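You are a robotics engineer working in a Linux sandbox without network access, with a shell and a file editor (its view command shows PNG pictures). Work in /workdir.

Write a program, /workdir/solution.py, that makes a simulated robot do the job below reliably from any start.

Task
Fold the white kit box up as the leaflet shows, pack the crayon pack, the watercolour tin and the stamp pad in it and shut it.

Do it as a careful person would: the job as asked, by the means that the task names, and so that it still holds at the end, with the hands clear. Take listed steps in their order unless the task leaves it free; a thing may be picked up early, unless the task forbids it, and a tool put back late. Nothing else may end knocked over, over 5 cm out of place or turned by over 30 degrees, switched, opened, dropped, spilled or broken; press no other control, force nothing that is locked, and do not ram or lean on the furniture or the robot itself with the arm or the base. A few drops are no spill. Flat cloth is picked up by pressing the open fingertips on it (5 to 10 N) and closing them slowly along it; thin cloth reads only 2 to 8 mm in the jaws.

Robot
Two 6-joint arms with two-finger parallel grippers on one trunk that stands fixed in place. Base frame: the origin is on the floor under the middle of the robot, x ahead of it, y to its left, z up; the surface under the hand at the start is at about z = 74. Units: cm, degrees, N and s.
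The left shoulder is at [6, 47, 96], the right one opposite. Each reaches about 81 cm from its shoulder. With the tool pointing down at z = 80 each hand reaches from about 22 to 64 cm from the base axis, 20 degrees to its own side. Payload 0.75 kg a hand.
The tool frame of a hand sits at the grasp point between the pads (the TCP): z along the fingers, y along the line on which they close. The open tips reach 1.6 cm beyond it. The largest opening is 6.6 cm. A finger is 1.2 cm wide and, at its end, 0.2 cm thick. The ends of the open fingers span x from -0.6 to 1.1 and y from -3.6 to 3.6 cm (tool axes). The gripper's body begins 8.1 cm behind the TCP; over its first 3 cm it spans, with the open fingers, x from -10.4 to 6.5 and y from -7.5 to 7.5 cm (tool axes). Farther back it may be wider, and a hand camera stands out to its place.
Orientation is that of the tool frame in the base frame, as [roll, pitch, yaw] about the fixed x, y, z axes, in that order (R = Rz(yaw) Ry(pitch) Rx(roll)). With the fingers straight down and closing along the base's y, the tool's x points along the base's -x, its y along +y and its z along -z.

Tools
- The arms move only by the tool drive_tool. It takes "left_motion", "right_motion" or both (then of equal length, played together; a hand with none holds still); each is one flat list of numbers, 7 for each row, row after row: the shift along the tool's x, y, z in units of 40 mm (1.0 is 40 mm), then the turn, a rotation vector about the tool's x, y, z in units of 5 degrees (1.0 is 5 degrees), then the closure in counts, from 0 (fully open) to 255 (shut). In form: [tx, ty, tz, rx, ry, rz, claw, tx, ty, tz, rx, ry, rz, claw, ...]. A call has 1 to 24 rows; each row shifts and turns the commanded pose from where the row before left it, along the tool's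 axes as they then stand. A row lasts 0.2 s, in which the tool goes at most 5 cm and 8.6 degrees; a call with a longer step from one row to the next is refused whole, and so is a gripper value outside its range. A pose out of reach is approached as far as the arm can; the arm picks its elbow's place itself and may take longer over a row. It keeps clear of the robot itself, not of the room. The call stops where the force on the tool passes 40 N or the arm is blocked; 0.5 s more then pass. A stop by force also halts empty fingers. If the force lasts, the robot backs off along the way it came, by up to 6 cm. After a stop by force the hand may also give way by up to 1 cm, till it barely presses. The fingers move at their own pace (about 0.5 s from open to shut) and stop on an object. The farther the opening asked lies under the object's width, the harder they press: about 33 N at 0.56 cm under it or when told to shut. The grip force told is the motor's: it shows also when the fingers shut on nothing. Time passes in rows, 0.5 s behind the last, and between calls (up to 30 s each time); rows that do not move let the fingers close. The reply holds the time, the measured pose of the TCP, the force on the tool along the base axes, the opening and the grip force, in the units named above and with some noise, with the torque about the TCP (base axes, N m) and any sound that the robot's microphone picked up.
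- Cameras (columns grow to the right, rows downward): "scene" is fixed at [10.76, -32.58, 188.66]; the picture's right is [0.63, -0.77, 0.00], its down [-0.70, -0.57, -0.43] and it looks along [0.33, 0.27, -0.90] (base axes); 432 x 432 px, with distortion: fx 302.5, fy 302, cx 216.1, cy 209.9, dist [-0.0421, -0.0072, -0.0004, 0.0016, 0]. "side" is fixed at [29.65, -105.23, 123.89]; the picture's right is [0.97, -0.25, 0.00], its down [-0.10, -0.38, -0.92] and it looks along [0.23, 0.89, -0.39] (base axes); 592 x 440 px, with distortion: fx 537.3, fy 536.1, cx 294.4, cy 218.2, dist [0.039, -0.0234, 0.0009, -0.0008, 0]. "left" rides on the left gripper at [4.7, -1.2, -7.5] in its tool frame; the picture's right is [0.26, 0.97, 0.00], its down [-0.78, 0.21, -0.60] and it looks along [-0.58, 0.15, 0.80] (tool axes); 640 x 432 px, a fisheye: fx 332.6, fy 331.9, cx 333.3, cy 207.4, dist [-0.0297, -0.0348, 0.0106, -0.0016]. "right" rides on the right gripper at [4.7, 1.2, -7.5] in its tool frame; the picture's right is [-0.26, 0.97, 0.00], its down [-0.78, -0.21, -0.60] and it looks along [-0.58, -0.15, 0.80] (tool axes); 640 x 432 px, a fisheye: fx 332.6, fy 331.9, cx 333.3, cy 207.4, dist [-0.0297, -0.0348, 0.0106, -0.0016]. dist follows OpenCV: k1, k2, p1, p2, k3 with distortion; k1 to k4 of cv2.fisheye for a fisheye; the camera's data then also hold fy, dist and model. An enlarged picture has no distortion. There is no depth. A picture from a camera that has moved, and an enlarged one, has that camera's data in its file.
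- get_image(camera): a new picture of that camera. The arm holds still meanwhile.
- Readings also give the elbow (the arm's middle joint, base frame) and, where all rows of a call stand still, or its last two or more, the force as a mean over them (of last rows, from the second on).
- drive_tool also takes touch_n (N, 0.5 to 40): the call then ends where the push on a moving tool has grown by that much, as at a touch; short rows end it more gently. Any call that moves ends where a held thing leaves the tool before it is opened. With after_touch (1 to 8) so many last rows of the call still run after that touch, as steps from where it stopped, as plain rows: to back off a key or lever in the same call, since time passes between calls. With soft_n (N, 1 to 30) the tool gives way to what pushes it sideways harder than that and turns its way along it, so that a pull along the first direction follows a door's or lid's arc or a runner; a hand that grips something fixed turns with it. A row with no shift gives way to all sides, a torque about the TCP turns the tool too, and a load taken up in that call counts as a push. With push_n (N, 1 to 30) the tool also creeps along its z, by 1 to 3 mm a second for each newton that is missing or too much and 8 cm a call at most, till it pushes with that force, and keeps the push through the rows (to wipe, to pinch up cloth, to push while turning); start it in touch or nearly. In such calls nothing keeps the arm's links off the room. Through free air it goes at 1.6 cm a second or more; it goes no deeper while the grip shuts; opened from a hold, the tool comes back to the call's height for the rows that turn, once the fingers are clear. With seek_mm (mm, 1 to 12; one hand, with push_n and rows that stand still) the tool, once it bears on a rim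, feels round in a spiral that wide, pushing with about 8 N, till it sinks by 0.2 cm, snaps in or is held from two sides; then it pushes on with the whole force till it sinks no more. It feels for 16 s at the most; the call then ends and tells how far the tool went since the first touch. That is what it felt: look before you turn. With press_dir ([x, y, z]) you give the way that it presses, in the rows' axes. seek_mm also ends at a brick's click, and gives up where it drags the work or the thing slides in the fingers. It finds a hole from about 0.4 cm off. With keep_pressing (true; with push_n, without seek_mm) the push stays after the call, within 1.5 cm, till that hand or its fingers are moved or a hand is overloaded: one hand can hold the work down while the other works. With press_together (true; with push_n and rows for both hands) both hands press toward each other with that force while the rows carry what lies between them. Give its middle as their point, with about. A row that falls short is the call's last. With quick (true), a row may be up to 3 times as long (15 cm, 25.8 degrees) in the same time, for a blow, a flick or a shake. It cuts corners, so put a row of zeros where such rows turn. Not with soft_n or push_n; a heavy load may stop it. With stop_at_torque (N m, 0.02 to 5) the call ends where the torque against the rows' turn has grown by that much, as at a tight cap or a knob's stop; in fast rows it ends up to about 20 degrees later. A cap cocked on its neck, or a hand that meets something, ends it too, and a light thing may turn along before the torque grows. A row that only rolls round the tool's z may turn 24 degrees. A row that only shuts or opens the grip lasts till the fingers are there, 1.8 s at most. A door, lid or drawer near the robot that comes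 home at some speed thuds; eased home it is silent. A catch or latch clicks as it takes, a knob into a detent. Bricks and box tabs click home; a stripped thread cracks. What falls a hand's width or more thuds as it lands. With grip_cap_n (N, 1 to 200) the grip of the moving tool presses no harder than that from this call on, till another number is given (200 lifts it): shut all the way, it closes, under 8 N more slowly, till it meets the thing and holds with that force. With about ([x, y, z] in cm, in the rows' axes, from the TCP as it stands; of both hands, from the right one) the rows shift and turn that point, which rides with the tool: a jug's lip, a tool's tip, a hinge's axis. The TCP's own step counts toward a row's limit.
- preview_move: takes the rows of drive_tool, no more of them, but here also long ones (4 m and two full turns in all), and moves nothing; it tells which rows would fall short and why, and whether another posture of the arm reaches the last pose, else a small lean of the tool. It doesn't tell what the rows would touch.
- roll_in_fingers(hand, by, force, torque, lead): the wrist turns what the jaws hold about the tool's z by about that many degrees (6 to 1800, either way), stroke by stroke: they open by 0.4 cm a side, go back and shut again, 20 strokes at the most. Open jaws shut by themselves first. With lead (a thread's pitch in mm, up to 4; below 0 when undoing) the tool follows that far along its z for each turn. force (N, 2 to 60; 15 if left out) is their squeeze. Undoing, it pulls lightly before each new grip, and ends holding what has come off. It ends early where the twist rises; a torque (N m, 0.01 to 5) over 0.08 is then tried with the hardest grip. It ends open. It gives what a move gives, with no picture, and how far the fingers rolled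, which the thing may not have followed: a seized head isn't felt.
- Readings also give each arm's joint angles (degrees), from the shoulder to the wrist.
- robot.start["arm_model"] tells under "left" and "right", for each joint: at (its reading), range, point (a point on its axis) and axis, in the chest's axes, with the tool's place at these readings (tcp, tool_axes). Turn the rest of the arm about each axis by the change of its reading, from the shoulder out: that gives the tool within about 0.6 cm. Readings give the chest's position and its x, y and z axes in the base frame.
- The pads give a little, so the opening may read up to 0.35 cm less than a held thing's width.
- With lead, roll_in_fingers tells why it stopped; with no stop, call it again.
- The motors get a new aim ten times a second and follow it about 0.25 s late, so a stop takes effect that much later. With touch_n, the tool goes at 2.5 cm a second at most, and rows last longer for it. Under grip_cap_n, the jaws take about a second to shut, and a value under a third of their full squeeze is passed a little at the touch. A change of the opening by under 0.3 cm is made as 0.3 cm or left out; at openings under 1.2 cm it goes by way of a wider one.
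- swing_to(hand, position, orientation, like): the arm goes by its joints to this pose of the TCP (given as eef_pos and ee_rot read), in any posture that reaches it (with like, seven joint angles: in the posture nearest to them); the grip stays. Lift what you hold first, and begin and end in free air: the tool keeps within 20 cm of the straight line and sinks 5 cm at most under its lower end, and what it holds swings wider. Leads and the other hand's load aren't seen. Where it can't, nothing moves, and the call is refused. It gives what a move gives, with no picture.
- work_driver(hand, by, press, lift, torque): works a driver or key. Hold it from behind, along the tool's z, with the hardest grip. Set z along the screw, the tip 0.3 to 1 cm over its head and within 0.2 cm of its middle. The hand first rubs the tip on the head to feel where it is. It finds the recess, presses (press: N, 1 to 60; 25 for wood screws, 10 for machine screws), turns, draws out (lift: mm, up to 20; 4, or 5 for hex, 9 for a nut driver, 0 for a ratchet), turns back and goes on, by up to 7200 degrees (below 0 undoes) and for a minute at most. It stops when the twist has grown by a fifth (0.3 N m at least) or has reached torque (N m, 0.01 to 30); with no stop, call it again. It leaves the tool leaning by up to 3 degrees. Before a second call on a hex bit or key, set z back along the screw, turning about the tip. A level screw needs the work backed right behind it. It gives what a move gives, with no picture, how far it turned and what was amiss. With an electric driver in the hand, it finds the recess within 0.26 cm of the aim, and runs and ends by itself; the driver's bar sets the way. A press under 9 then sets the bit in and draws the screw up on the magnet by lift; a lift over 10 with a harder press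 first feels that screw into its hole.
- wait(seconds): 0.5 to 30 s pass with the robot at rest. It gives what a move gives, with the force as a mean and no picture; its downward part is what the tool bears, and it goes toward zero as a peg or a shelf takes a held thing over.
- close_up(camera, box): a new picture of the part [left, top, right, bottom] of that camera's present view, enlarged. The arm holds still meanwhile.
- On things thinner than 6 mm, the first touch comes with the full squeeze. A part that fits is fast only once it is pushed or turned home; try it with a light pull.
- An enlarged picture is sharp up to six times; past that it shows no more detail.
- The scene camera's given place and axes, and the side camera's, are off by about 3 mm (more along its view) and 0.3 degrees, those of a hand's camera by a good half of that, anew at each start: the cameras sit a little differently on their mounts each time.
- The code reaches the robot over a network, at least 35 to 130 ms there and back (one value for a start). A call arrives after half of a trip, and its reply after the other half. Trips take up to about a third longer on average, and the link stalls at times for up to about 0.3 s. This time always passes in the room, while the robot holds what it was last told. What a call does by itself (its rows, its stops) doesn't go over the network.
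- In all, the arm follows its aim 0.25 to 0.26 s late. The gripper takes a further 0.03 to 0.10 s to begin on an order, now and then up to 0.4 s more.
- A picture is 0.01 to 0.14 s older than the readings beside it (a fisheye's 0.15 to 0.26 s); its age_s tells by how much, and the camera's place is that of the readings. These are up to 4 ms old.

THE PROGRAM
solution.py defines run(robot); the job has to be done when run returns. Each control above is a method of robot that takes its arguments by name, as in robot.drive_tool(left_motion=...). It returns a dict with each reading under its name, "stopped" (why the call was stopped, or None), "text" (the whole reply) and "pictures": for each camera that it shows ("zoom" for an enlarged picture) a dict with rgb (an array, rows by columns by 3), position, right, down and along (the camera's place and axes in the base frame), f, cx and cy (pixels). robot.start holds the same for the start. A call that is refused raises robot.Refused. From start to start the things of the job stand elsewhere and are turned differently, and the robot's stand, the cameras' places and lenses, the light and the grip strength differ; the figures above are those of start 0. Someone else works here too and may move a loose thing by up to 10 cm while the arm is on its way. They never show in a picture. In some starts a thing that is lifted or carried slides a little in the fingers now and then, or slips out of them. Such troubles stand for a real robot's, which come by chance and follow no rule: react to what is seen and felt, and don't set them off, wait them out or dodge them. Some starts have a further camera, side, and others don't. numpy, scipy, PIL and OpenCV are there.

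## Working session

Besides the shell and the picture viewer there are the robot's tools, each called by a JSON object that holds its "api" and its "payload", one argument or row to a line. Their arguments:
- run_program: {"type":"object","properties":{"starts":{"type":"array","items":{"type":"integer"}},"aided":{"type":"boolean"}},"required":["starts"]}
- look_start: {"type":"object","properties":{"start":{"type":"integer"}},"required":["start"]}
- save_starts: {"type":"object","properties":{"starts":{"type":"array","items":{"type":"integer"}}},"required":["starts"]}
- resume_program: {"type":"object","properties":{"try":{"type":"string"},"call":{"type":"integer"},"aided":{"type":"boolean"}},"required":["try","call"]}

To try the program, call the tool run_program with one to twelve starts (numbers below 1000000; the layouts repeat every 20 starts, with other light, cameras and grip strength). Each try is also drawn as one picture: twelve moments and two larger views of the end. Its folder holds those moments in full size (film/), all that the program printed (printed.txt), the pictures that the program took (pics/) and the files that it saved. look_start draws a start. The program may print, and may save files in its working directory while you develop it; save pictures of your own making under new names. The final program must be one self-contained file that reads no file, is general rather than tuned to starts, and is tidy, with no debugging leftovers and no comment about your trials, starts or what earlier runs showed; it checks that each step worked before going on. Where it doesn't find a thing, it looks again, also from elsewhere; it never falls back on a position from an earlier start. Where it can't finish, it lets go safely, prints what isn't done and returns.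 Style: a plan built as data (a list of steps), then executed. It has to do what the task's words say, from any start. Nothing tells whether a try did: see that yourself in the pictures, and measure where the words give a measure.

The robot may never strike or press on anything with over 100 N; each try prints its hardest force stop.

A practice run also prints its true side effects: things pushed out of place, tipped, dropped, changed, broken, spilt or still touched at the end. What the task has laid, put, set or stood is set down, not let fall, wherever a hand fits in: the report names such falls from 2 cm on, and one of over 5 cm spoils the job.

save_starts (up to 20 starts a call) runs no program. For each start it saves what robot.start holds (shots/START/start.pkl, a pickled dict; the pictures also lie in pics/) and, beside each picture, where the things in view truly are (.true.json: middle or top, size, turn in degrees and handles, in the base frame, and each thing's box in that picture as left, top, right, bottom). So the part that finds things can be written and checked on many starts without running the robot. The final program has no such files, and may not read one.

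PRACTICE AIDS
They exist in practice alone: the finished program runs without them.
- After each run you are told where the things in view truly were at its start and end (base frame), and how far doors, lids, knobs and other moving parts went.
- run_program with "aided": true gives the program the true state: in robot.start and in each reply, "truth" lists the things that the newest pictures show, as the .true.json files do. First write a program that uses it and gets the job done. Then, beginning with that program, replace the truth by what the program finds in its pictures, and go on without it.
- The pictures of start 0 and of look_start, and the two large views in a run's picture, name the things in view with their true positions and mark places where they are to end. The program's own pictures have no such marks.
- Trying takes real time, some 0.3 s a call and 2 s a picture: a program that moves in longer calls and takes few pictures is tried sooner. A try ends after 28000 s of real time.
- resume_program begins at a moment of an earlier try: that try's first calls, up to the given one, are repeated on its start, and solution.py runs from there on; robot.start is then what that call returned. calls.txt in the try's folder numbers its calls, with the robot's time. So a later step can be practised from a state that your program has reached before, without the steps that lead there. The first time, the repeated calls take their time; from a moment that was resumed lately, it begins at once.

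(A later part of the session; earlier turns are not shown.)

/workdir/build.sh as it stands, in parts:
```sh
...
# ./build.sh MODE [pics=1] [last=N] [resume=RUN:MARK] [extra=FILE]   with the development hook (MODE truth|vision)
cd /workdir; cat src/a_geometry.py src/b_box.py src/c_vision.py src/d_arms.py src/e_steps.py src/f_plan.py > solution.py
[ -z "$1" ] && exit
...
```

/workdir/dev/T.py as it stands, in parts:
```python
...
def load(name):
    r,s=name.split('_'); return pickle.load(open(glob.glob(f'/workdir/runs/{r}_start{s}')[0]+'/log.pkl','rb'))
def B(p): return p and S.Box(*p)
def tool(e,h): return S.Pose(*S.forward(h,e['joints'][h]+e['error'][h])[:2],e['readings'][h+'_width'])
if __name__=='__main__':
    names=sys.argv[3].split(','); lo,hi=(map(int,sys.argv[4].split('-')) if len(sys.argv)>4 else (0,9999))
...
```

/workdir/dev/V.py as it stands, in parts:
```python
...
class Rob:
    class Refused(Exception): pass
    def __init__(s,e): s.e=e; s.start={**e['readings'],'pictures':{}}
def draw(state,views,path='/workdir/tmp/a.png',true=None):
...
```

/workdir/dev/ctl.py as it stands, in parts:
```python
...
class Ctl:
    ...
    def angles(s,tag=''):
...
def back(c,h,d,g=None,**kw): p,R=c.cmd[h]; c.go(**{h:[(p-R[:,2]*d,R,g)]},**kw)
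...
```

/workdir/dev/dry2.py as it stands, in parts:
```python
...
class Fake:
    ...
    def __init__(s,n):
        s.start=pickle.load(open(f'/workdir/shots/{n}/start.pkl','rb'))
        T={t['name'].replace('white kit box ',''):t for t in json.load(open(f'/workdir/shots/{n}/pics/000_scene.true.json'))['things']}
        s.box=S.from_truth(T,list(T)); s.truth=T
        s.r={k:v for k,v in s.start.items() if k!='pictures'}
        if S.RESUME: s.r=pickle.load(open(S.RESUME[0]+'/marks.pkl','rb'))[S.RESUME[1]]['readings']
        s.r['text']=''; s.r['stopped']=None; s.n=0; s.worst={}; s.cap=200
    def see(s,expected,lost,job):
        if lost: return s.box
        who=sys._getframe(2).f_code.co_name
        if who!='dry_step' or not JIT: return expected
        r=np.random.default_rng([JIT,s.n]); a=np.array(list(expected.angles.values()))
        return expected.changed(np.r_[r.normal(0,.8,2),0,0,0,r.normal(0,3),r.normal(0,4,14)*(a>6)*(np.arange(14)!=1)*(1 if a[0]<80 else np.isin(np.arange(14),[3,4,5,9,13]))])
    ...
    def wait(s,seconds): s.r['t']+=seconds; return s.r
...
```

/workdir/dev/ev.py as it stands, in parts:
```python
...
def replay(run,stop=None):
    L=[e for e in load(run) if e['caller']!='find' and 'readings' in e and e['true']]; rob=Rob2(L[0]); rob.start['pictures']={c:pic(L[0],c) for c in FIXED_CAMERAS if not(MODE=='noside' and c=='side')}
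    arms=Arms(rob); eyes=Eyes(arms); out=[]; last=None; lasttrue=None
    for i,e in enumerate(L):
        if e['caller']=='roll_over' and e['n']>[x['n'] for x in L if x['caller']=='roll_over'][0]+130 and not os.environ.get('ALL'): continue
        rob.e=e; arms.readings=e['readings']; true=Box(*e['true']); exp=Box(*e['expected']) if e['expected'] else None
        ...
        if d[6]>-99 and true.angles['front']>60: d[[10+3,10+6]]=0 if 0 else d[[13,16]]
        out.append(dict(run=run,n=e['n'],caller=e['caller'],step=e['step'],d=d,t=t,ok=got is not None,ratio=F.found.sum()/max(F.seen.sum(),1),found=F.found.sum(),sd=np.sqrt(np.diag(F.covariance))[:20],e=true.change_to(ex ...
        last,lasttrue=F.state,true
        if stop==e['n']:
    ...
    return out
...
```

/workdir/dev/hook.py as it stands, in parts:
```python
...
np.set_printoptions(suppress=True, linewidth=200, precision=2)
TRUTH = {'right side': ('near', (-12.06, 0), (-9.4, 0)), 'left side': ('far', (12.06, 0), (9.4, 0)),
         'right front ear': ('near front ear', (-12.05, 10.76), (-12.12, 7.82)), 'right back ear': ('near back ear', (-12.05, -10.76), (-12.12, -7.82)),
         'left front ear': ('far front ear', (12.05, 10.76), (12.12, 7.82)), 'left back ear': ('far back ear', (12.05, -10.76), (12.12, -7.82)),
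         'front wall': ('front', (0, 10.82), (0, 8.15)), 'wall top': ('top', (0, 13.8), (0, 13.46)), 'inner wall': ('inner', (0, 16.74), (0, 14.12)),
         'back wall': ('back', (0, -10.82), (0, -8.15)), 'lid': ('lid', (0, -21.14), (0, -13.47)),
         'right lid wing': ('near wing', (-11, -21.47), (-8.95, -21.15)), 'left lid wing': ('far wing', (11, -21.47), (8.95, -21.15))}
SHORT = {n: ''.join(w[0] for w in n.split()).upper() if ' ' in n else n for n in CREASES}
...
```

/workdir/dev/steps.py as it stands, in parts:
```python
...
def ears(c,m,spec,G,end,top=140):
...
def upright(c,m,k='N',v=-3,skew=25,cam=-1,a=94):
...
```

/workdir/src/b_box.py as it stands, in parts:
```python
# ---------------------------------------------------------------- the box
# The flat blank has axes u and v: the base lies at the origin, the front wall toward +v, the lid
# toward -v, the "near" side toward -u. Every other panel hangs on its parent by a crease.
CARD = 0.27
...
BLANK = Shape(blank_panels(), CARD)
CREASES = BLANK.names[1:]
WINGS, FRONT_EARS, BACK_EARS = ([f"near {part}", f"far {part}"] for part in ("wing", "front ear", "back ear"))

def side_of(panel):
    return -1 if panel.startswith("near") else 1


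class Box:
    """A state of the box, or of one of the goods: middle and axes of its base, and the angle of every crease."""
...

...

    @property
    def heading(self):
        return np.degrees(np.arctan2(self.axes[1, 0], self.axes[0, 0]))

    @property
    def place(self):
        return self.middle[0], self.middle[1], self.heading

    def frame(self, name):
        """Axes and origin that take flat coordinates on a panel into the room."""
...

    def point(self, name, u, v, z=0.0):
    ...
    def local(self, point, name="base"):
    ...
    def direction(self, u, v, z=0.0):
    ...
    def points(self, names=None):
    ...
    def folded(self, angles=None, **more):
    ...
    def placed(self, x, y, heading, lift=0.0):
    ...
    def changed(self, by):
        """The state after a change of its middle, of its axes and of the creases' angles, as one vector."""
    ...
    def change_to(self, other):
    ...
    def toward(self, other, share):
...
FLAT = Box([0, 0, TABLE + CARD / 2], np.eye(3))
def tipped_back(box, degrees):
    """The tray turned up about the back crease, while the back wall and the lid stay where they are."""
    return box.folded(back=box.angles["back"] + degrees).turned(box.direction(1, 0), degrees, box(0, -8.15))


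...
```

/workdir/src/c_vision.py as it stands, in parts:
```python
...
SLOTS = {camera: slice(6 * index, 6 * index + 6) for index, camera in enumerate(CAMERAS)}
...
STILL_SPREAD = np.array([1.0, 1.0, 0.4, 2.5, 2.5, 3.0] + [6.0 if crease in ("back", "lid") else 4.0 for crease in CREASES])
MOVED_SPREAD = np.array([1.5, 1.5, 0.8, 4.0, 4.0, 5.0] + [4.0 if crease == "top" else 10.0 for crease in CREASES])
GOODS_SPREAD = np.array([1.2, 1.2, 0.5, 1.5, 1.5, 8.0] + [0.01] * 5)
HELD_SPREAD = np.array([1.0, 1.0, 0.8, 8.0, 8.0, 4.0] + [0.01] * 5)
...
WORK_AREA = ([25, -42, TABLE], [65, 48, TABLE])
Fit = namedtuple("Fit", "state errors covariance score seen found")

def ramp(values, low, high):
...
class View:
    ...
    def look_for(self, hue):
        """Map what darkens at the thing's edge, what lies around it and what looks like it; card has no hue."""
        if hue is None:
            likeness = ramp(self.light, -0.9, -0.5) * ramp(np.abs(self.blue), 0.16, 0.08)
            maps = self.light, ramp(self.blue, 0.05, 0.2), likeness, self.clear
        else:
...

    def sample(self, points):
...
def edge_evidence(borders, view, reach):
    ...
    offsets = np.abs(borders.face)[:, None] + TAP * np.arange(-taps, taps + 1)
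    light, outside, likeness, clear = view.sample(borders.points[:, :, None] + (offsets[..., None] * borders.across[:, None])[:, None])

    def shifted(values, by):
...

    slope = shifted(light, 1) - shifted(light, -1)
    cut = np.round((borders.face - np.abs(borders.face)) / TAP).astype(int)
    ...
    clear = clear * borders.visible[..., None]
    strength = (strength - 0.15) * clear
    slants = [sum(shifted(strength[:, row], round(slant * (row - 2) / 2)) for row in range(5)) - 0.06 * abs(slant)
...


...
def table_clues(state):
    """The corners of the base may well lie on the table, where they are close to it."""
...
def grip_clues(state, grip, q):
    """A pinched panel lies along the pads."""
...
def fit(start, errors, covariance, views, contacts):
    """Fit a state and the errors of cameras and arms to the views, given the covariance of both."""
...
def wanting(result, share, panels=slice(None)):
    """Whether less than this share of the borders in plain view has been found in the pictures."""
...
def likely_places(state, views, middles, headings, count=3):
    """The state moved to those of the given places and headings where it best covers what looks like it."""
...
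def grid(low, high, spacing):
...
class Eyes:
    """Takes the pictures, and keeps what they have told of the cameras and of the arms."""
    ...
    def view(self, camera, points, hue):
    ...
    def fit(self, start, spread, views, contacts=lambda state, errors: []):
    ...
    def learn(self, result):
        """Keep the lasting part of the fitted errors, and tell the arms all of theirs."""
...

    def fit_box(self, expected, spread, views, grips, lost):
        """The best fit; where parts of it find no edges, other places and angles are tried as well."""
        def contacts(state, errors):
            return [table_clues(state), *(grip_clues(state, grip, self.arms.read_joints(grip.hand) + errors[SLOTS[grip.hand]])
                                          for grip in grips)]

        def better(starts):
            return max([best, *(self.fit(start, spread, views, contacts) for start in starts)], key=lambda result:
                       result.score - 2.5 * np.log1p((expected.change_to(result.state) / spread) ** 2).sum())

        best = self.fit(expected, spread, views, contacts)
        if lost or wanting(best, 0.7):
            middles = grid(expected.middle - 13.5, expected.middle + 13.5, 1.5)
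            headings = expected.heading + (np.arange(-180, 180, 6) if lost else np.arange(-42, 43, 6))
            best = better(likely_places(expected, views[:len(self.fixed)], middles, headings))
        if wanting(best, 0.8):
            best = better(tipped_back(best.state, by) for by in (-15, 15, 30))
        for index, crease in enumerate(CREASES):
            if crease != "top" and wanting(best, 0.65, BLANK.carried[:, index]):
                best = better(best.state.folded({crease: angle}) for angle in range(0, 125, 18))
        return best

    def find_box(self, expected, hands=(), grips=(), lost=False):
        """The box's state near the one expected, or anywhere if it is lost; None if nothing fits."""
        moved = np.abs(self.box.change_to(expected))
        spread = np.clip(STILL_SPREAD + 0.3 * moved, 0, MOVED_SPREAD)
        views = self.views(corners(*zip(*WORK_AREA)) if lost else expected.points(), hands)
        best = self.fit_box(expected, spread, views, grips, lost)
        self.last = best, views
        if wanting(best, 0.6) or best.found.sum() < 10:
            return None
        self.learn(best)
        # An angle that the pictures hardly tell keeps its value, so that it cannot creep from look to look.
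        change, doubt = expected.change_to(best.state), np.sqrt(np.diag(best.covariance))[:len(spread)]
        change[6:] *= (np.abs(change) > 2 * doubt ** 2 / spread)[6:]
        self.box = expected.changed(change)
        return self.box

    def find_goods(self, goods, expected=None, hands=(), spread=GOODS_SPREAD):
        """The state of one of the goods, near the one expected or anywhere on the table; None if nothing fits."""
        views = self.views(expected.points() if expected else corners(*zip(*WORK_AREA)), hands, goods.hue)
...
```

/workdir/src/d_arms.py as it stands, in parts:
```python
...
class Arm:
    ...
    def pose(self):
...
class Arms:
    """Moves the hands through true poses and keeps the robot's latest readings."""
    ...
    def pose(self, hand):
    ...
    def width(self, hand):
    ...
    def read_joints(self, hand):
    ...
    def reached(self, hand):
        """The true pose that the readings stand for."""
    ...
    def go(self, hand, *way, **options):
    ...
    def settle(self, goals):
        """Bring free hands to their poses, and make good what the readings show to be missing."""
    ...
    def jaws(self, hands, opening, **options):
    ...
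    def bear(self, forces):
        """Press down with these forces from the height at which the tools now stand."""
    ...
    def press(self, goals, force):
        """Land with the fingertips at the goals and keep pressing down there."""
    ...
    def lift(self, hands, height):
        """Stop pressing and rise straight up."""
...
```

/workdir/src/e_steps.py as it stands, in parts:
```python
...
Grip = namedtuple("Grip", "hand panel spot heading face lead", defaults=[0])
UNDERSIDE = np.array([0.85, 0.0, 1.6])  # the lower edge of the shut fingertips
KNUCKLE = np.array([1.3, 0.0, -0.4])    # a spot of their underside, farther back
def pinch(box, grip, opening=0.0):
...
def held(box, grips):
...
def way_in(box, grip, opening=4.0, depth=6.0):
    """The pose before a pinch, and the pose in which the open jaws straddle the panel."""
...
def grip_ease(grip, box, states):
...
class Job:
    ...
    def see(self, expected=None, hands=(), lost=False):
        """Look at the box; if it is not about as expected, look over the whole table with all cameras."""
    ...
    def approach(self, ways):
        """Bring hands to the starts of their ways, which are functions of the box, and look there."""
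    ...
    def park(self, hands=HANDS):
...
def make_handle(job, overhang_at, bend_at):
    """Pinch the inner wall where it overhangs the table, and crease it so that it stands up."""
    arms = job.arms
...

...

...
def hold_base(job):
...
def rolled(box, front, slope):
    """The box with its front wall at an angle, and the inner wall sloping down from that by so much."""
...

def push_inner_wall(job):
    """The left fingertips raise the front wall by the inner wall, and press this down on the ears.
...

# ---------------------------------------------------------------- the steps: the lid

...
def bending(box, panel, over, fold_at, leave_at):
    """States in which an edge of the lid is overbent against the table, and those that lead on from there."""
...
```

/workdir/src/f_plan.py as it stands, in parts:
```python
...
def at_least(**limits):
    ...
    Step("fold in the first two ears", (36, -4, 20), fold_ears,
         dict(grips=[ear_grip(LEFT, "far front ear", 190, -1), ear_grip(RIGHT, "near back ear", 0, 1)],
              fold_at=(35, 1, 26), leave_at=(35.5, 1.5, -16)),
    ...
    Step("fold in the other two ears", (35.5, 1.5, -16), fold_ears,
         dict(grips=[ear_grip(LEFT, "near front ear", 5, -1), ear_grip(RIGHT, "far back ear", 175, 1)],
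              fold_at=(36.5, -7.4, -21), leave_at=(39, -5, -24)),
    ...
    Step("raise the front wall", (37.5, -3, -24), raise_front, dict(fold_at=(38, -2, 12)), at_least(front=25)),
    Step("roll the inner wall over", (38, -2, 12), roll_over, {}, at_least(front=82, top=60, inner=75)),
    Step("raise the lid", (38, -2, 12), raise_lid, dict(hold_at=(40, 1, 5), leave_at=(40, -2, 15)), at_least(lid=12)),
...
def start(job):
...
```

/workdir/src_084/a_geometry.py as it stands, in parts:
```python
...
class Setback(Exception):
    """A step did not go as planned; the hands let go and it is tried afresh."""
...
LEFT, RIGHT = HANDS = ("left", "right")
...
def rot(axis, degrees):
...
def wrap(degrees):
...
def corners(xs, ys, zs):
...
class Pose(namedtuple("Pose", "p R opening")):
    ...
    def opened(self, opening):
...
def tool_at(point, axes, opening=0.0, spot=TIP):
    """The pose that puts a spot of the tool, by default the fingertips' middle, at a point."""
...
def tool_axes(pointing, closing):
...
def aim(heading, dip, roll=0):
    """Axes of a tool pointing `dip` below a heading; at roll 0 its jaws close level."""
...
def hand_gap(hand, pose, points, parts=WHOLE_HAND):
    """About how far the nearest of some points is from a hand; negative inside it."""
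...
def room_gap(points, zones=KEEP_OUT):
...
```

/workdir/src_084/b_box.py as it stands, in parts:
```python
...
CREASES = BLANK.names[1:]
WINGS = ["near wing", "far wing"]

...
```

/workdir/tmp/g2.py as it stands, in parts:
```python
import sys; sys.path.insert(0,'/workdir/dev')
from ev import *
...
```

```bash
cd /workdir; cat > dev/vs.py <<'E'
"""vision error statistics straight from logs: python3 dev/vs.py RUN"""
import sys; sys.path.insert(0,'/workdir/dev')
from T import *
from collections import defaultdict
TR={v[0]:k for k,v in S.TRUTH.items()}
tab=defaultdict(list)
for d in sorted(glob.glob(f'/workdir/runs/{sys.argv[1]}_*')):
    L=[e for e in pickle.load(open(d+'/log.pkl','rb')) if e['caller']!='find' and e['true']]
    D=np.array([B(e['true']).change_to(B(e['found'])) for e in L]); g=np.median(D[:,:6],0); D[:,:6]-=g; D[:,8]+=D[:,7]; D[:,7]=0
    print(d[-10:],'gauge',g.round(2),len(L))
    for e,x in zip(L,D):
        x[6:]*=[TR.get(k,'lid flap') in e['fresh'] for k in S.CREASES]; tab[e['step'],e['caller'][:8]].append(x)
for k in sorted(tab):
    D=np.abs(tab[k]); bad={'pos':(np.linalg.norm(D[:,:3],axis=1)>.6).sum(),'rot':(np.linalg.norm(D[:,3:6],axis=1)>3).sum(),**{S.SHORT[c]:(D[:,6+i]>9).sum() for i,c in enumerate(S.CREASES)}}
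    if any(bad.values()): print(k,len(D),{a:int(b) for a,b in bad.items() if b})
E
python3 dev/vs.py 086
```

```text
086_start0 gauge [-0.4  0.  -0.   0.1 -0.  -0.1] 124
086_start1 gauge [ 0.6 -0.1 -0.  -0.   0.  -0.3] 158
086_start2 gauge [-0.5  0.3 -0.   0.1 -0.   0.1] 140
086_start3 gauge [-0.6 -0.3 -0.   0.1  0.  -0.1] 146
086_start4 gauge [-0.3 -0.2 -0.   0.1  0.  -0.1] 150
086_start5 gauge [-0.3 -0.1 -0.   0.   0.1 -0. ] 169
086_start6 gauge [-0.   0.1 -0.   0.1  0.   0.5] 160
086_start7 gauge [-0.3 -0.2 -0.   0.1  0.1 -0. ] 118
(7, '<lambda>') 16 {'front': 1, 'inner': 4, 'NFE': 1}
(7, 'approach') 69 {'inner': 4, 'NFE': 3, 'FFE': 1}
(7, 'bring') 12 {'inner': 1}
(7, 'carry_ou') 6 {'inner': 3}
(7, 'push_inn') 186 {'inner': 7, 'near': 21, 'NFE': 30, 'FFE': 11}
(7, 'squeeze_') 253 {'inner': 2, 'NFE': 28}
(7, 'take') 12 {'inner': 1, 'NFE': 1}
(8, 'approach') 12 {'inner': 3}
(8, 'hold_bac') 6 {'rot': 1, 'inner': 2, 'back': 1, 'lid': 2}
(8, 'raise_li') 6 {'lid': 1}
(8, 'take') 6 {'inner': 1, 'back': 1, 'lid': 1}
(9, 'take') 6 {'NFE': 1}
(11, '<lambda>') 9 {'NFE': 3}
(11, 'approach') 15 {'NFE': 3}
(11, 'bring') 3 {'inner': 1, 'NFE': 1}
(11, 'take') 15 {'pos': 2, 'rot': 1, 'lid': 1, 'NFE': 1}
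(14, 'carry_ou') 3 {'pos': 1, 'rot': 1, 'inner': 1, 'back': 1}
(14, 'pack') 3 {'pos': 1, 'rot': 1}
(15, 'carry_ou') 3 {'inner': 3, 'NFE': 1}
(15, 'pack') 3 {'pos': 1, 'rot': 1, 'front': 1, 'inner': 2, 'back': 1}
(16, 'carry_ou') 3 {'pos': 2, 'rot': 2, 'front': 1, 'inner': 2, 'NFE': 1}
(16, 'pack') 3 {'pos': 2, 'rot': 2, 'inner': 3, 'NFE': 1}
(17, '<lambda>') 2 {'inner': 2}
(17, 'approach') 18 {'pos': 8, 'rot': 7, 'inner': 13, 'back': 2, 'lid': 1, 'NFE': 1, 'NBE': 2, 'FBE': 1}
(17, 'carry_ou') 5 {'pos': 1, 'rot': 1, 'front': 1, 'inner': 3, 'lid': 2, 'flap': 1, 'NBE': 1}
(17, 'raise_ba') 4 {'pos': 1, 'rot': 1, 'inner': 3}
(17, 'shut_lid') 52 {'pos': 38, 'rot': 25, 'front': 5, 'inner': 32, 'back': 32, 'lid': 29, 'flap': 9, 'NBE': 10, 'NW': 1, 'FBE': 11}
```

```bash
cd /workdir; cat > dev/R.py <<'E'
"""replay single logged looks with the present sources: python3 dev/R.py RUN_START N (draws); or from R import *"""
import sys; sys.path.insert(0,'/workdir/dev')
from V import *
def thaw(x):
    if isinstance(x,tuple) and x and isinstance(x[0],str) and x[0]=='Box': return Box(*x[1:4])
    return x
def entries(name):
    r,s=name.split('_'); return load(f'{r}_start{s}')
FIX={}
class Rob3(Rob):
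    def get(s,cam):
        have=[p for c,p,_ in s.e['shots'] if c==cam]; i=min(s.used.get(cam,0),len(have)-1); s.used[cam]=i+1
        return {'pictures':{cam:{**have[i],'rgb':cv2.imread(s.e['dir']+'/'+have[i]['rgb'])[...,::-1].copy()}}}
    def close_up(s,camera,box): return s.get(camera)
    def get_image(s,camera): return s.get(camera)
def setup(e,side=True):
    if e['dir'] not in FIX: FIX[e['dir']]=pickle.load(open(e['dir']+'/marks.pkl','rb'))[0]['cams']
    rob=Rob3(e); rob.used={}; rob.start['pictures']={k:v for k,v in FIX[e['dir']].items() if side or k!='side'}
    arms=Arms(rob); eyes=Eyes(arms); vars(eyes).update({k:thaw(v) for k,v in e['eyes'].items()})
    for h in HANDS: arms.arm[h].error=eyes.errors[SLOTS[h]]
    fit0=eyes.fit_box
    def spy(expected,spread,views,*a): r=fit0(expected,spread,views,*a); eyes.last=r,views; return r
    eyes.fit_box=spy
    return eyes
def look(e,expected=None,before=None):
    eyes=setup(e); hands=[h for h in e['hands'] if any(c==h for c,_,_ in e['shots'])]
    if before: eyes.box=before
    return eyes.find_box(expected or Box(*e['expected']),hands,[Grip(*g) for g in e['grips']],e['lost']),eyes
if __name__=='__main__':
    e=next(e for e in entries(sys.argv[1]) if e['n']==int(sys.argv[2])); true=Box(*e['true'])
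    got,eyes=look(e,true if os.environ.get('FROM_TRUE') else None); F,views=eyes.last
    draw(F.state,views,true=true if os.environ.get('TRUE') else None)
    print(list(SHORT.values())); print('true',np.round(list(true.angles.values()))); print('exp',true.change_to(Box(*e['expected'])).round(1)); print('fit',true.change_to(F.state).round(1)); print(F.seen.round(),F.found.round(),F.score)
E
python3 dev/R.py 086_6 853
```

```text
['front', 'top', 'inner', 'back', 'lid', 'flap', 'near', 'NFE', 'NBE', 'NW', 'far', 'FFE', 'FBE', 'FW']
true [ 90.  79. 100.  19.   6.  55.  89.  90.  92.  99.  89.  90.  92. 100.]
exp [ -0.1   0.5   0.9   6.2  -1.2   0.8 -10.6 -10.8  14.1   7.2   0.   -0.8   6.2 -18.5   0.6  -0.5   2.2  -6.    0.9   0.7]
fit [ -0.1   0.5   1.2   8.   -1.7   0.9   0.6  -7.7  20.1   8.6   0.4  -0.5   5.8 -10.9   1.8   0.    1.3  -5.5   1.7   0. ]
[ 0.  1. 15. 13.  4. 12. 17. 15.  3.  3.  9.  9.  1.  3. 12.] [ 0.  0. 14. 11.  4. 12. 11. 13.  3.  3.  9.  6.  1.  3. 11.] 301.3632678419608
```

View /workdir/tmp/a.png

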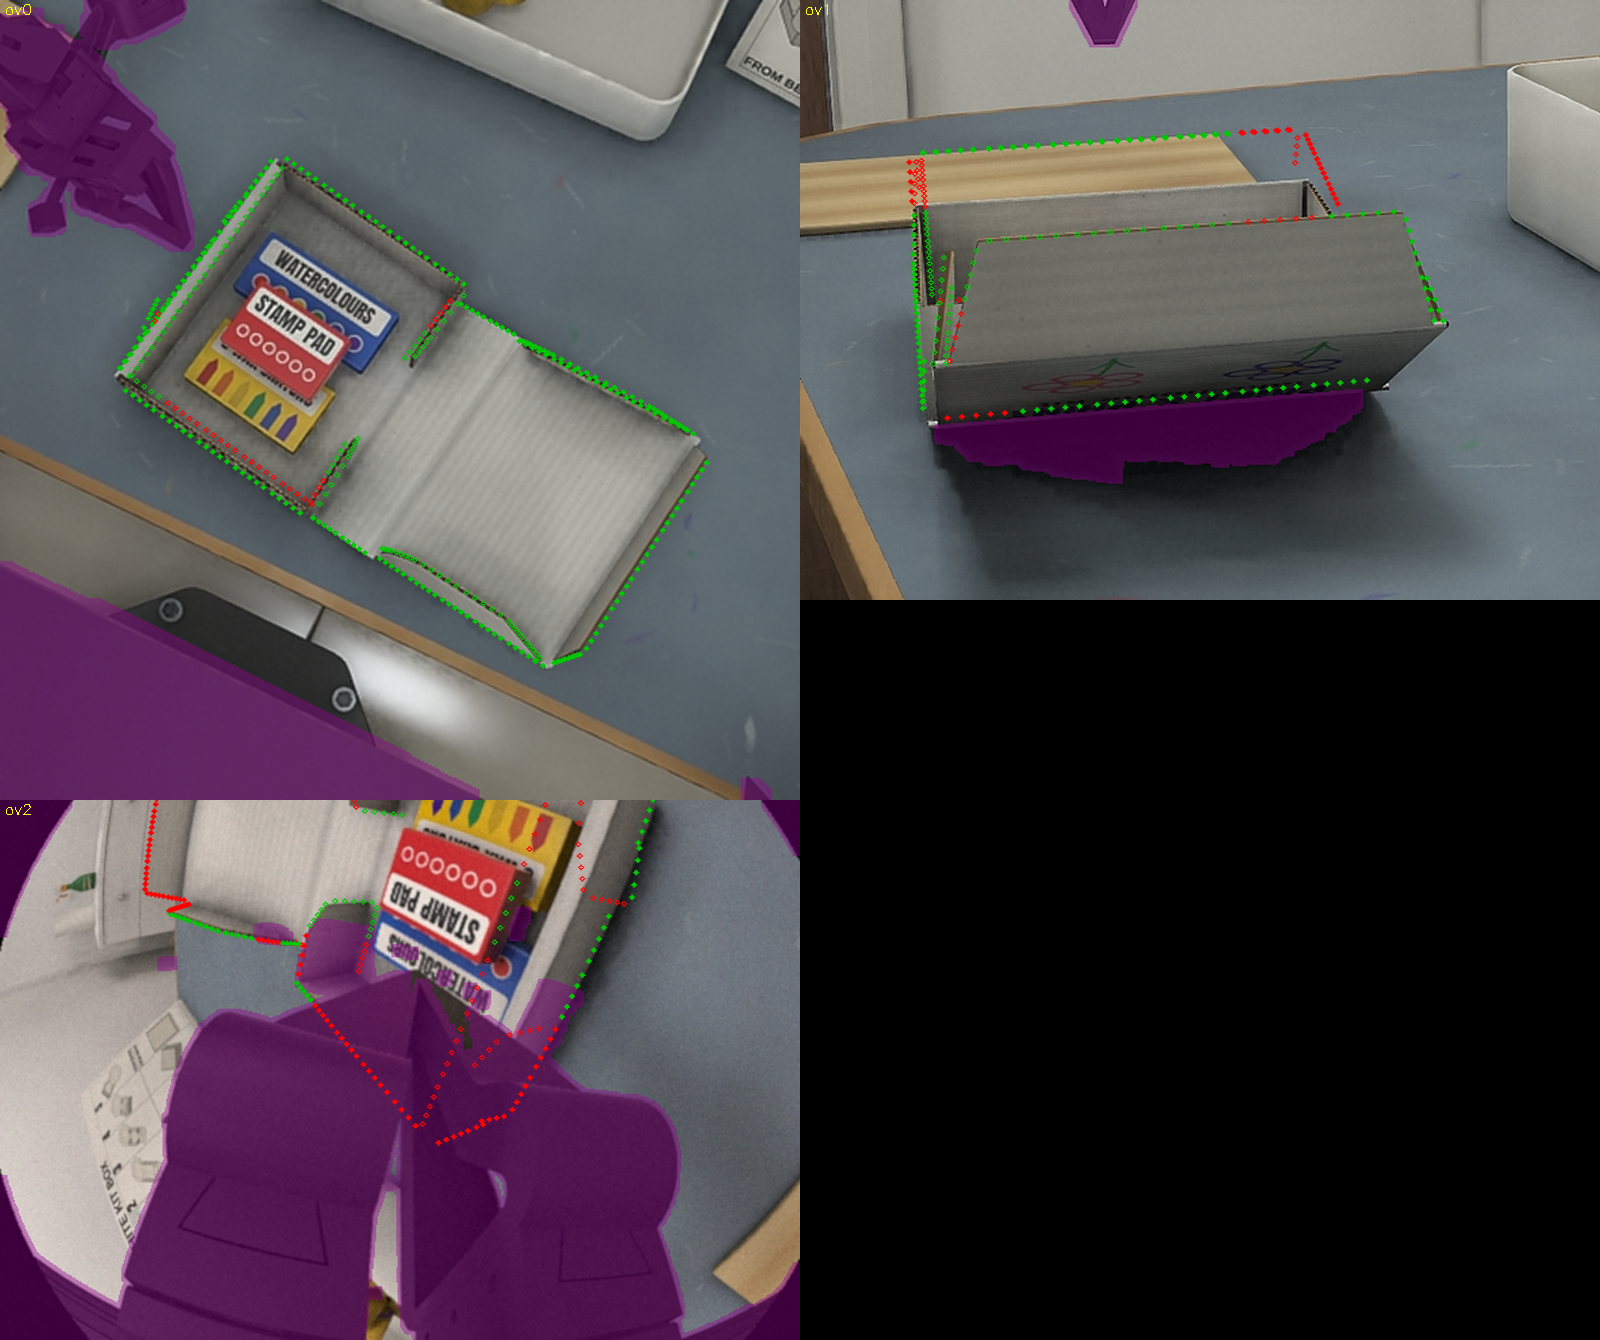

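```bash
cd /workdir; python3 - <<'E'
s=open('src/c_vision.py').read()
s=s.replace('''MOVED_SPREAD = np.array([1.5, 1.5, 0.8, 4.0, 4.0, 5.0] + [4.0 if crease == "top" else 10.0 for crease in CREASES])
''','''MOVED_SPREAD = np.array([1.5, 1.5, 0.8, 4.0, 4.0, 5.0] + [0.5 if crease == "top" else 10.0 for crease in CREASES])
RESTING_SPREAD = np.array([9.0, 9.0, 0.08, 0.3, 0.3, 9.0] + [10.0] * len(CREASES))
LATCHED_SPREAD = np.array([9.0] * 6 + [0.5 if crease in LATCHED else 10.0 for crease in CREASES])
''')
old=s[s.index("    def fit_box("):s.index("    def find_goods(")]
new='''    def fit_box(self, expected, spread, views, grips, lost):
        """The best fit; where parts of it find no edges, other places and angles are tried as well."""
        def contacts(state, errors):
            return [table_clues(state), *(grip_clues(state, grip, self.arms.read_joints(grip.hand) + errors[SLOTS[grip.hand]])
                                          for grip in grips)]

        def better(starts, spread=spread):
            return max([best, *(self.fit(start, spread, views, contacts) for start in starts)], key=merit)

        def merit(result):
            return result.score - 2.5 * np.log1p((expected.change_to(result.state) / spread) ** 2).sum()

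        def swung():
            return (best.state.folded(back=back, lid=lid) for back in (15, 40, 65, 90) for lid in (10, 35, 60, 90))

        best = self.fit(expected, spread, views, contacts)
        if lost or wanting(best, 0.7):
            middles = grid(expected.middle - 13.5, expected.middle + 13.5, 1.5)
            headings = expected.heading + (np.arange(-180, 180, 6) if lost else np.arange(-42, 43, 6))
            best = better(likely_places(expected, views[:len(self.fixed)], middles, headings))
        if expected.latched and wanting(best, 0.75, BLANK.carried[:, CREASES.index("back")]):
            best = better(swung())
        if wanting(best, 0.8):
            best = better((tipped_back(best.state, by) for by in (-15, 0, 15, 30)), np.maximum(spread, TIPPED_SPREAD))
        for index, crease in enumerate(CREASES):
            if spread[6 + index] > 1 and wanting(best, 0.65, BLANK.carried[:, index]):
                best = better(best.state.folded({crease: angle}) for angle in range(0, 125, 18))
        return best

    def find_box(self, expected, hands=(), grips=(), lost=False):
        """The box's state near the one expected, or anywhere if it is lost; None if nothing fits."""
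        spread = np.minimum(STILL_SPREAD + 0.3 * np.abs(self.box.change_to(expected)), MOVED_SPREAD)
        if expected.latched:
            expected, spread = expected.folded(LATCHED), np.minimum(spread, LATCHED_SPREAD)
        if not grips and expected.tilt < 4:
            expected, spread = expected.placed(*expected.place), np.minimum(spread, RESTING_SPREAD)
        views = self.views(corners(*zip(*WORK_AREA)) if lost else expected.points(), hands)
        best = self.fit_box(expected, spread, views, grips, lost)
        self.last = best, views
        if wanting(best, 0.6) or best.found.sum() < 10:
            return None
        self.learn(best)
        # An angle that the pictures hardly tell keeps its value, so that it cannot creep from look to look.
        change, doubt = expected.change_to(best.state), np.sqrt(np.diag(best.covariance))[:len(spread)]
        change[6:] *= (np.abs(change) > 2 * doubt ** 2 / spread)[6:]
        self.box = expected.changed(change)
        return self.box

'''
s=s.replace(old,new)
s=s.replace("GOODS_SPREAD =","TIPPED_SPREAD = np.r_[MOVED_SPREAD[:6], np.zeros(len(CREASES))]\nGOODS_SPREAD =",1)
open('src/c_vision.py','w').write(s)
s=open('src/b_box.py').read()
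s=s.replace('''

def side_of(panel):''','''LATCHED = {"front": 90, "top": 80, "inner": 100, "near": 89, "far": 89, **dict.fromkeys(FRONT_EARS, 90)}


def side_of(panel):''',1)
s=s.replace('''    def frame(self, name):''','''    @property
    def tilt(self):
        return np.degrees(np.arccos(min(self.axes[2, 2], 1.0)))

    @property
    def latched(self):
        return self.angles["top"] > 75

    def frame(self, name):''',1)
open('src/b_box.py','w').write(s)
E
cat > dev/chain2.py <<'E'
"""chained replay of logged looks: python3 dev/chain2.py 'RUN_START,...' FIRST_STEP [LAST_STEP]; V=1 lists bad looks; DRAW=n"""
import sys; sys.path.insert(0,'/workdir/dev')
from R import *
from multiprocessing import Pool
from collections import defaultdict
TR={'near':'right side','far':'left side','near front ear':'right front ear','near back ear':'right back ear','far front ear':'left front ear','far back ear':'left back ear','front':'front wall','top':'wall top','inner':'inner wall','back':'back wall','lid':'lid','near wing':'right lid wing','far wing':'left lid wing'}
lo,hi=int(sys.argv[2]),int(sys.argv[3]) if len(sys.argv)>3 else 99
def replay(name):
    L=[e for e in entries(name) if e['caller']!='find' and e['true']]; g=np.median([Box(*e['true']).change_to(Box(*e['found']))[:6] for e in L],0)
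    out=[]; prev=None
    for e in L:
        if not lo<=e['step']<=hi: continue
        exp,true=Box(*e['expected']),Box(*e['true'])
        if prev:
            old,new,state=prev; d=old.change_to(exp); same=np.abs(d)<1e-3; same[:6]=np.abs(d[:6]).max()<1e-3
            fix=old.change_to(new); same[[0,1,5]]|=np.abs(d[[0,1,5]]).max()<1e-3
            exp=exp.changed(fix*same); e={**e,'eyes':state}
        if e['step']>7: exp=exp.folded(LATCHED)
        t=time.time(); got,eyes=look(e,exp); t=time.time()-t; F,views=eyes.last
        prev=Box(*e['found']),got or exp,{k:getattr(eyes,k) for k in('errors','covariance','box','white')}
        d=true.change_to(got or F.state); d[:6]-=g; d[8]+=d[7]; d[7]=0; d[6:]*=[TR.get(k,'lid flap') in e['fresh'] for k in CREASES]
        out.append((name,e['n'],e['step'],e['caller'][:8],d,got is None,F.found.sum(),F.seen.sum(),t,true.change_to(exp)))
        if os.environ.get('DRAW')==str(e['n']): draw(F.state,views,true=true if os.environ.get('TRUE') else None); print(F.seen.round(),F.found.round(),F.score); break
    return out
if __name__=='__main__':
    with Pool(2) as p: R=sum(p.map(replay,sys.argv[1].split(','),1),[])
    n=0
    for name,k,step,who,d,lost,found,seen,t,ex in R:
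        w={SHORT[c]:f'{v:.0f}({x:.0f})' for c,v,x in zip(CREASES,d[6:],ex[6:]) if abs(v)>float(os.environ.get('TOL',9))}
        if w or lost or np.linalg.norm(d[:3])>.6 or np.linalg.norm(d[3:6])>3:
            n+=1
            if os.environ.get('V'): print(name,k,step,who,'LOST'*lost,f'{found:.0f}/{seen:.0f} p{np.linalg.norm(d[:3]):.1f}({np.linalg.norm(ex[:3]):.0f}) a{np.linalg.norm(d[3:6]):.0f}',' '.join(f'{a}={b}' for a,b in w.items()))
    D=np.abs([r[4] for r in R]); print('bad',n,'of',len(R),'time',np.mean([r[8] for r in R]).round(1),np.max([r[8] for r in R]).round(1)); print(list(SHORT.values())); print('p90',np.percentile(D,90,0).round(1))
E
time V=1 python3 dev/chain2.py 086_1,086_6,086_5,086_2 8
```

```text
086_1 723 11 take  58/80 p0.7(3) a3 lid=-9(-5)
086_1 743 12 hold_bac  67/75 p0.4(1) a3 
086_1 937 17 shut_lid  59/64 p0.1(2) a0 back=-17(-3) lid=23(30) flap=-17(-19)
086_1 942 17 shut_lid  46/51 p0.1(7) a0 flap=13(36)
086_1 960 17 shut_lid  41/50 p0.2(1) a0 lid=94(71)
086_1 965 17 shut_lid  40/48 p0.2(1) a0 lid=96(92)
086_1 977 17 carry_ou  99/127 p0.2(1) a0 flap=25(25)
086_1 989 17 approach  58/68 p0.2(1) a0 flap=25(25)
086_1 994 17 shut_lid  51/56 p0.1(1) a0 flap=10(25)
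086_1 999 17 shut_lid  57/64 p0.8(3) a1 
086_1 1003 17 shut_lid  42/47 p0.3(7) a0 flap=-14(-14)
086_1 1009 17 shut_lid  43/50 p0.3(1) a0 lid=14(54)
086_1 1039 17 carry_ou  94/122 p0.4(1) a0 flap=26(22)
086_6 609 8 take  90/97 p0.2(0) a0 lid=-10(-10)
086_6 622 8 hold_bac  76/81 p0.1(1) a1 lid=-9(-27) flap=9(7)
086_6 861 17 approach  80/87 p1.4(0) a9 
086_6 865 17 approach  76/85 p1.4(1) a8 
086_6 928 17 shut_lid  36/45 p0.3(6) a0 back=-10(22) lid=14(47) flap=11(11)
086_6 931 17 shut_lid  49/54 p0.3(0) a0 lid=12(50)
086_6 934 17 shut_lid  47/52 p0.2(0) a0 back=-15(-8) lid=21(56)
086_6 937 17 shut_lid  46/54 p0.2(0) a0 back=-26(-15) lid=34(60) flap=12(35)
086_6 940 17 shut_lid  49/53 p0.2(0) a1 back=-26(-26) lid=34(61) flap=19(31) NW=-20(-4)
086_6 943 17 shut_lid  47/52 p0.2(0) a0 back=-12(-26) lid=16(66) flap=26(26) NW=-15(-20)
086_6 946 17 shut_lid  45/50 p0.2(0) a0 back=-12(-12) lid=15(72)
086_6 951 17 shut_lid  42/49 p0.2(0) a1 back=-10(-10) lid=14(14)
086_6 996 17 shut_lid  50/62 p0.2(2) a1 back=-12(-7) lid=21(36)
086_6 1000 17 shut_lid  42/52 p0.3(4) a1 lid=-12(41) flap=-24(-24)
086_6 1006 17 shut_lid  48/57 p0.8(0) a0 
086_6 1009 17 shut_lid  49/55 p0.7(1) a0 
086_6 1012 17 shut_lid  46/54 p0.8(1) a0 
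086_6 1015 17 shut_lid  36/52 p0.1(1) a0 lid=87(61)
086_6 1018 17 shut_lid  37/50 p0.2(0) a0 lid=86(66)
086_6 1023 17 shut_lid  35/50 p0.2(0) a0 lid=81(81)
086_5 816 8 hold_bac  73/76 p0.1(1) a1 back=9(5) lid=-12(-29)
bad 34 of 189 time 0.6 6.2
['front', 'top', 'inner', 'back', 'lid', 'flap', 'near', 'NFE', 'NBE', 'NW', 'far', 'FFE', 'FBE', 'FW']
p90 [0.2 0.3 0.1 0.5 0.3 0.3 0.4 0.  1.  5.9 9.6 5.  1.1 0.4 1.7 2.5 1.9 0.4 7.4 2.7]
real	0m53.597s
user	1m41.025s
sys	0m2.381s
```

```bash
cd /workdir; python3 - <<'E'
s=open('src/c_vision.py').read()
s=s.replace('''        """Map what darkens at the thing's edge, what lies around it and what looks like it; card has no hue."""''',
'''        """Map what darkens at the thing's edge, what lies around it (1, the table; -1, other things), what
        looks like it and what is in the clear. Card has no hue."""''')
s=s.replace("maps = self.light, ramp(self.blue, 0.05, 0.2), likeness, self.clear","maps = self.light, ramp(self.blue, 0.05, 0.2) - ramp(self.blue, -0.25, -0.4), likeness, self.clear")
s=s.replace("    light, outside, likeness, clear = view.sample(","    light, around, _, clear = view.sample(")
s=s.replace("    slope = shifted(light, 1)","    outside, foreign = np.maximum(around, 0), np.maximum(-around, 0)\n    slope = shifted(light, 1)")
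s=s.replace("    strength = (strength - 0.15) * clear","    strength = (strength * (1 - np.minimum(shifted(foreign, -4), shifted(foreign, -7))) - 0.15) * clear")
open('src/c_vision.py','w').write(s)
E
time V=1 python3 dev/chain2.py 086_1,086_6,086_5,086_2 8 | grep -v shut_lid; time V=1 python3 dev/chain2.py 086_3,086_6,086_4,086_0 0 6
```

```text
086_1 723 11 take  57/74 p0.8(3) a4 
086_1 743 12 hold_bac  68/75 p0.4(1) a3 
086_1 977 17 carry_ou  94/129 p0.1(1) a1 flap=23(25)
086_1 981 17 approach  78/100 p0.2(1) a0 back=-14(-14)
086_1 989 17 approach  65/82 p0.2(1) a0 lid=18(18) flap=-63(-63)
086_6 609 8 take  90/97 p0.2(0) a0 lid=-10(-10)
086_6 622 8 hold_bac  76/83 p0.1(1) a1 lid=-11(-29) flap=11(7)
086_6 692 11 take  56/73 p1.3(0) a3 
086_5 816 8 hold_bac  73/76 p0.1(1) a1 back=9(5) lid=-12(-29)
bad 33 of 189 time 0.6 6.1
['front', 'top', 'inner', 'back', 'lid', 'flap', 'near', 'NFE', 'NBE', 'NW', 'far', 'FFE', 'FBE', 'FW']
p90 [ 0.2  0.2  0.1  0.5  0.3  0.3  0.4  0.   1.   5.6 10.8  4.6  1.2  0.4  2.5  2.6  1.9  0.4  2.9  5.3]
bad 0 of 181 time 0.3 3.2
['front', 'top', 'inner', 'back', 'lid', 'flap', 'near', 'NFE', 'NBE', 'NW', 'far', 'FFE', 'FBE', 'FW']
p90 [0.2 0.2 0.1 0.4 0.5 0.3 1.6 0.  3.2 1.6 2.2 1.4 2.  1.3 1.4 1.5 1.2 1.5 1.  1.2]
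real	0m57.978s
user	1m50.999s
sys	0m1.822s

real	0m35.150s
user	0m55.769s
sys	0m1.782s
```

```bash
cd /workdir; python3 - <<'E'
s=open('src/e_steps.py').read()
a=s.index("def push_inner_wall(job):"); b=s.index("# ---------------------------------------------------------------- the steps: the lid")
new='''def tip_height(job, hand):
    return job.box.local(job.arms.reached(hand).tip)[2]


def push_inner_wall(job):
    """The left fingertips raise the front wall by the inner wall, and press this down on the ears.

    The ears stand too high as long as the side walls lean out. These right themselves only while the
    inner wall slides across the ears, so it lands on them with the front wall not yet upright.
    """
    arms = job.arms

    def finger(box):
        return tool_at(box.point("inner", 6.0, 18.1, -CARD / 2), aim(box.heading - 108, 44), 0.0, UNDERSIDE)

    def rolling(box):
        slope = sum(box.angles[name] for name in ("front", "top", "inner")) - 180
        stages = [rolled(box, front, max(slope, angle)) for front, angle in ((55, -60), (65, -32), (71, -10))]
        return [finger(box).shifted(-2.5 * box.frame("inner")[0][:, 2]), *map(finger, (box, *stages))]

    job.approach({LEFT: rolling})
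    arms.go(LEFT, *rolling(job.box)[1:], pace=0.9)
    job.box = job.box.folded(front=73, top=8)
    for _ in range(9):
        height = tip_height(job, LEFT)
        box = job.see(rolled(job.box, job.box.angles["front"], np.interp(height, [4.5, 7.0], [22, -10])), [LEFT])
        if height < 5.0:
            return
        arms.go(LEFT, arms.pose(LEFT).shifted(box.direction(0, np.clip(0.07 * (box.angles["front"] - 81), -0.35, 0.5))))
        arms.bear({LEFT: 14})
        arms.wait(2.5)
    raise Setback("the inner wall does not go down")


def straddle_wall(job):
    """The right jaws come down over the front wall and fold the inner wall against it."""
    arms = job.arms

    def straddle(box, inside, outside, height):
        axes = rot(box.direction(0, 1), -9) @ tool_axes(-Z, box.direction(0, -1))
        return tool_at(box(-5.4, (inside + outside) / 2, height), axes, outside - inside)

    job.approach({RIGHT: lambda box: [straddle(box, 4.9, 10.2, height) for height in (9, 4, 2)]})
    box = job.box
    arms.settle({RIGHT: straddle(box, 4.9, 10.2, 4.6)})
    for inside, outside, force in ((4.9, 10.0, 10), (5.0, 9.4, 12), (5.1, 8.9, 13), (5.2, 8.7, 14), (5.3, 8.7, 16),
                                   (5.5, 8.7, 18), (5.7, 8.6, 18), (5.9, 8.6, 18)):
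        arms.go(RIGHT, straddle(box, inside, outside, tip_height(job, RIGHT)), pace=0.5)
        arms.bear({RIGHT: force})
        arms.wait(1)
        if tip_height(job, RIGHT) < 2.5:
            break
    arms.lift([LEFT], 2.5)
    arms.go(RIGHT, straddle(box, 5.9, 8.6, min(tip_height(job, RIGHT), 2.6)), pace=0.5)
    arms.jaws([RIGHT], 0.0)
    arms.bear({RIGHT: 0})
    if not (0.5 < arms.width(RIGHT) < 1.5 and tip_height(job, RIGHT) < 3.4):
        raise Setback("the jaws do not get down over the inner wall")


def press_home(job):
    """The left fingers press the wall's top while the right jaws squeeze and ease, till the tabs click."""
    arms = job.arms

    def on_ridge(box):
        return tool_at(box(5.5, 7.8, 5.8), aim(box.heading - 97, 20), 0.0, KNUCKLE)

    arms.go(LEFT, on_ridge(job.box).shifted(Z * 2.5))
    box, clicks = job.see(job.box.folded(LATCHED, top=52, inner=126), HANDS), arms.clicks
    arms.press({LEFT: on_ridge(box)}, 12)
    for force in (16, 18, 20, 20, 22, 22, 24, 24, 26, 26, 26, 26):
        arms.bear({LEFT: force})
        arms.jaws([RIGHT], 1.4)
        arms.wait(3)
        arms.jaws([RIGHT], 0.0)
        arms.wait(1)
        if arms.clicks >= clicks + 2:
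            break
    arms.bear({LEFT: 6})
    arms.jaws([RIGHT], 3.5)
    arms.lift([RIGHT], 8)
    arms.lift([LEFT], 6)
    job.park()


def roll_over(job):
    """Roll the inner wall over the front ears and press it home; unless the tabs hold it, the wall springs back."""
    hold_base(job)
    try:
        push_inner_wall(job)
        straddle_wall(job)
    except Setback:
        job.box = job.box.folded(front=51, top=5, inner=77)
        raise
    press_home(job)
    box = job.see(job.box.folded(LATCHED, top=70, inner=110), HANDS)
    job.box = box.folded(LATCHED) if box.angles["front"] > 80 else box.folded(top=45, inner=52)


'''
s=s[:a]+new+s[b:]
open('src/e_steps.py','w').write(s)
s=open('src/f_plan.py').read()
s=s.replace("roll_over, {}, at_least(front=82, top=60, inner=75))","roll_over, {}, lambda job: job.box.latched)")
open('src/f_plan.py','w').write(s)
E
./build.sh
cat > tmp/o1.py <<'E'
import sys,os; os.environ['OPENBLAS_NUM_THREADS']='1'; sys.path.insert(0,'dev')
from S import *
from multiprocessing import Pool
BASE=FLAT.folded(LATCHED,**{e:90 for e in BACK_EARS})
PERT=[(1,1,4),(-1,-1,-4),(1,-1,-4),(-1,1,4)]
def ease(grip,state,start,fold,leave,over,full=False):
    box=state.placed(*start); h=held(box,[grip]); course=sum(bending(h,grip.panel,over,fold,leave),[])[::1 if full else 2]
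    e=grip_ease(grip,box,course)
    if e>-1:
        others=[n for n in ('flap','near wing','far wing','near','far','near back ear','far back ear') if n!=grip.panel]
        way=way_in(box,grip); e=min(e,*(hand_gap(grip.hand,p,box.points(others),slice(0,2))/.8 for p in (way[0],way[0].toward(way[1],.5),way[1])),
              *(hand_gap(grip.hand,pinch(b,grip).opened(1.),b.points(others),slice(0,2))/.5 for b in course),*(room_gap(b.points())/1.5 for b in course[::2]))
    return e
def make(x,panel,face,lead):
    spot=(x[0],-31.2) if panel=='flap' else (11.4*side_of(panel),x[0])
    return Grip(RIGHT,panel,spot,x[1],face,lead)
def cost(a):
    x,panel,face,lead,states=a; g=make(x,panel,face,lead)
    if not(-6<x[0]<6 if panel=='flap' else -25<x[0]<-19.5) or min(x[2],x[5])<35: return -20
    if abs(wrap(x[1]-{'flap':90,'near wing':0,'far wing':180}[panel]))>52: return -20
    v=[ease(g,s,x[2:5]+np.array(p),x[5:8],x[5:8],115) for s,p in zip(itertools.cycle(states),PERT)]
    return min(v)+.1*np.mean(v)
def search(panel,face,lead,states,x0,gens=14,n=24):
    r=np.random.default_rng(0); m=np.array(x0,float); sd=np.array([1.5,12,2.5,4,14,2.5,4,14]); best=(-99,None)
    for _ in range(gens):
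        X=m+sd*r.normal(size=(n,8)); X[0]=m if best[1] is None else best[1]; c=np.array(P.map(cost,[(x,panel,face,lead,states) for x in X])); o=np.argsort(-c)[:6]
        if c[o[0]]>best[0]: best=(c[o[0]],X[o[0]])
        m=X[o].mean(0); sd=.65*sd+.35*X[o].std(0)*1.2
    print(panel,face,[(s.angles['back'],s.angles['lid']) for s in states],round(best[0],2),best[1].round(1),flush=True)
if __name__=='__main__':
    P=Pool(2)
    for lo,hi in (((17,25),(26,33)),):
      for face in (-1,1):
        st=[BASE.folded({'near wing':64},back=b,lid=l,flap=60) for b,l in (lo,hi,hi,lo)]
        search('far wing',face,10,st,[-20.8,140,43,0,-25,43,0,-25])
    for lo,hi in (((15,18),(22,25)),):
        st=[BASE.folded({'near wing':64},back=b,lid=l,flap=60) for b,l in (lo,hi,hi,lo)]
        search('far wing',-1,10,st,[-20.8,140,43,0,-25,43,0,-25])
    st=[BASE.folded({'near wing':64},back=b,lid=l,flap=12) for b,l in ((17,26),(20,33),(20,33),(17,26))]
    for face in (-1,1): search('far wing',face,10,st,[-23,140,43,0,-25,43,0,-25])
E
time python3 tmp/o1.py
```

```text
far wing -1 [(17, 25), (26, 33), (26, 33), (17, 25)] 0.72 [-21.2 143.5  40.7  -0.9 -38.3  43.8  -0.7  -4.9]
far wing 1 [(17, 25), (26, 33), (26, 33), (17, 25)] 1.1 [-22.6 166.4  48.2   4.  -73.6  45.   -3.2 -41.4]
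far wing -1 [(15, 18), (22, 25), (22, 25), (15, 18)] 1.1 [-19.8 140.8  41.3 -11.4 -29.7  42.6  -3.3  -6.8]
far wing -1 [(17, 26), (20, 33), (20, 33), (17, 26)] 1.1 [-22.5 131.2  39.3 -15.3 -27.2  42.1  -5.7 -19.7]
far wing 1 [(17, 26), (20, 33), (20, 33), (17, 26)] 0.98 [-21.  144.7  42.8 -22.1 -45.9  40.5  -2.4  -2.3]
real	0m39.680s
user	1m14.101s
sys	0m0.173s
```

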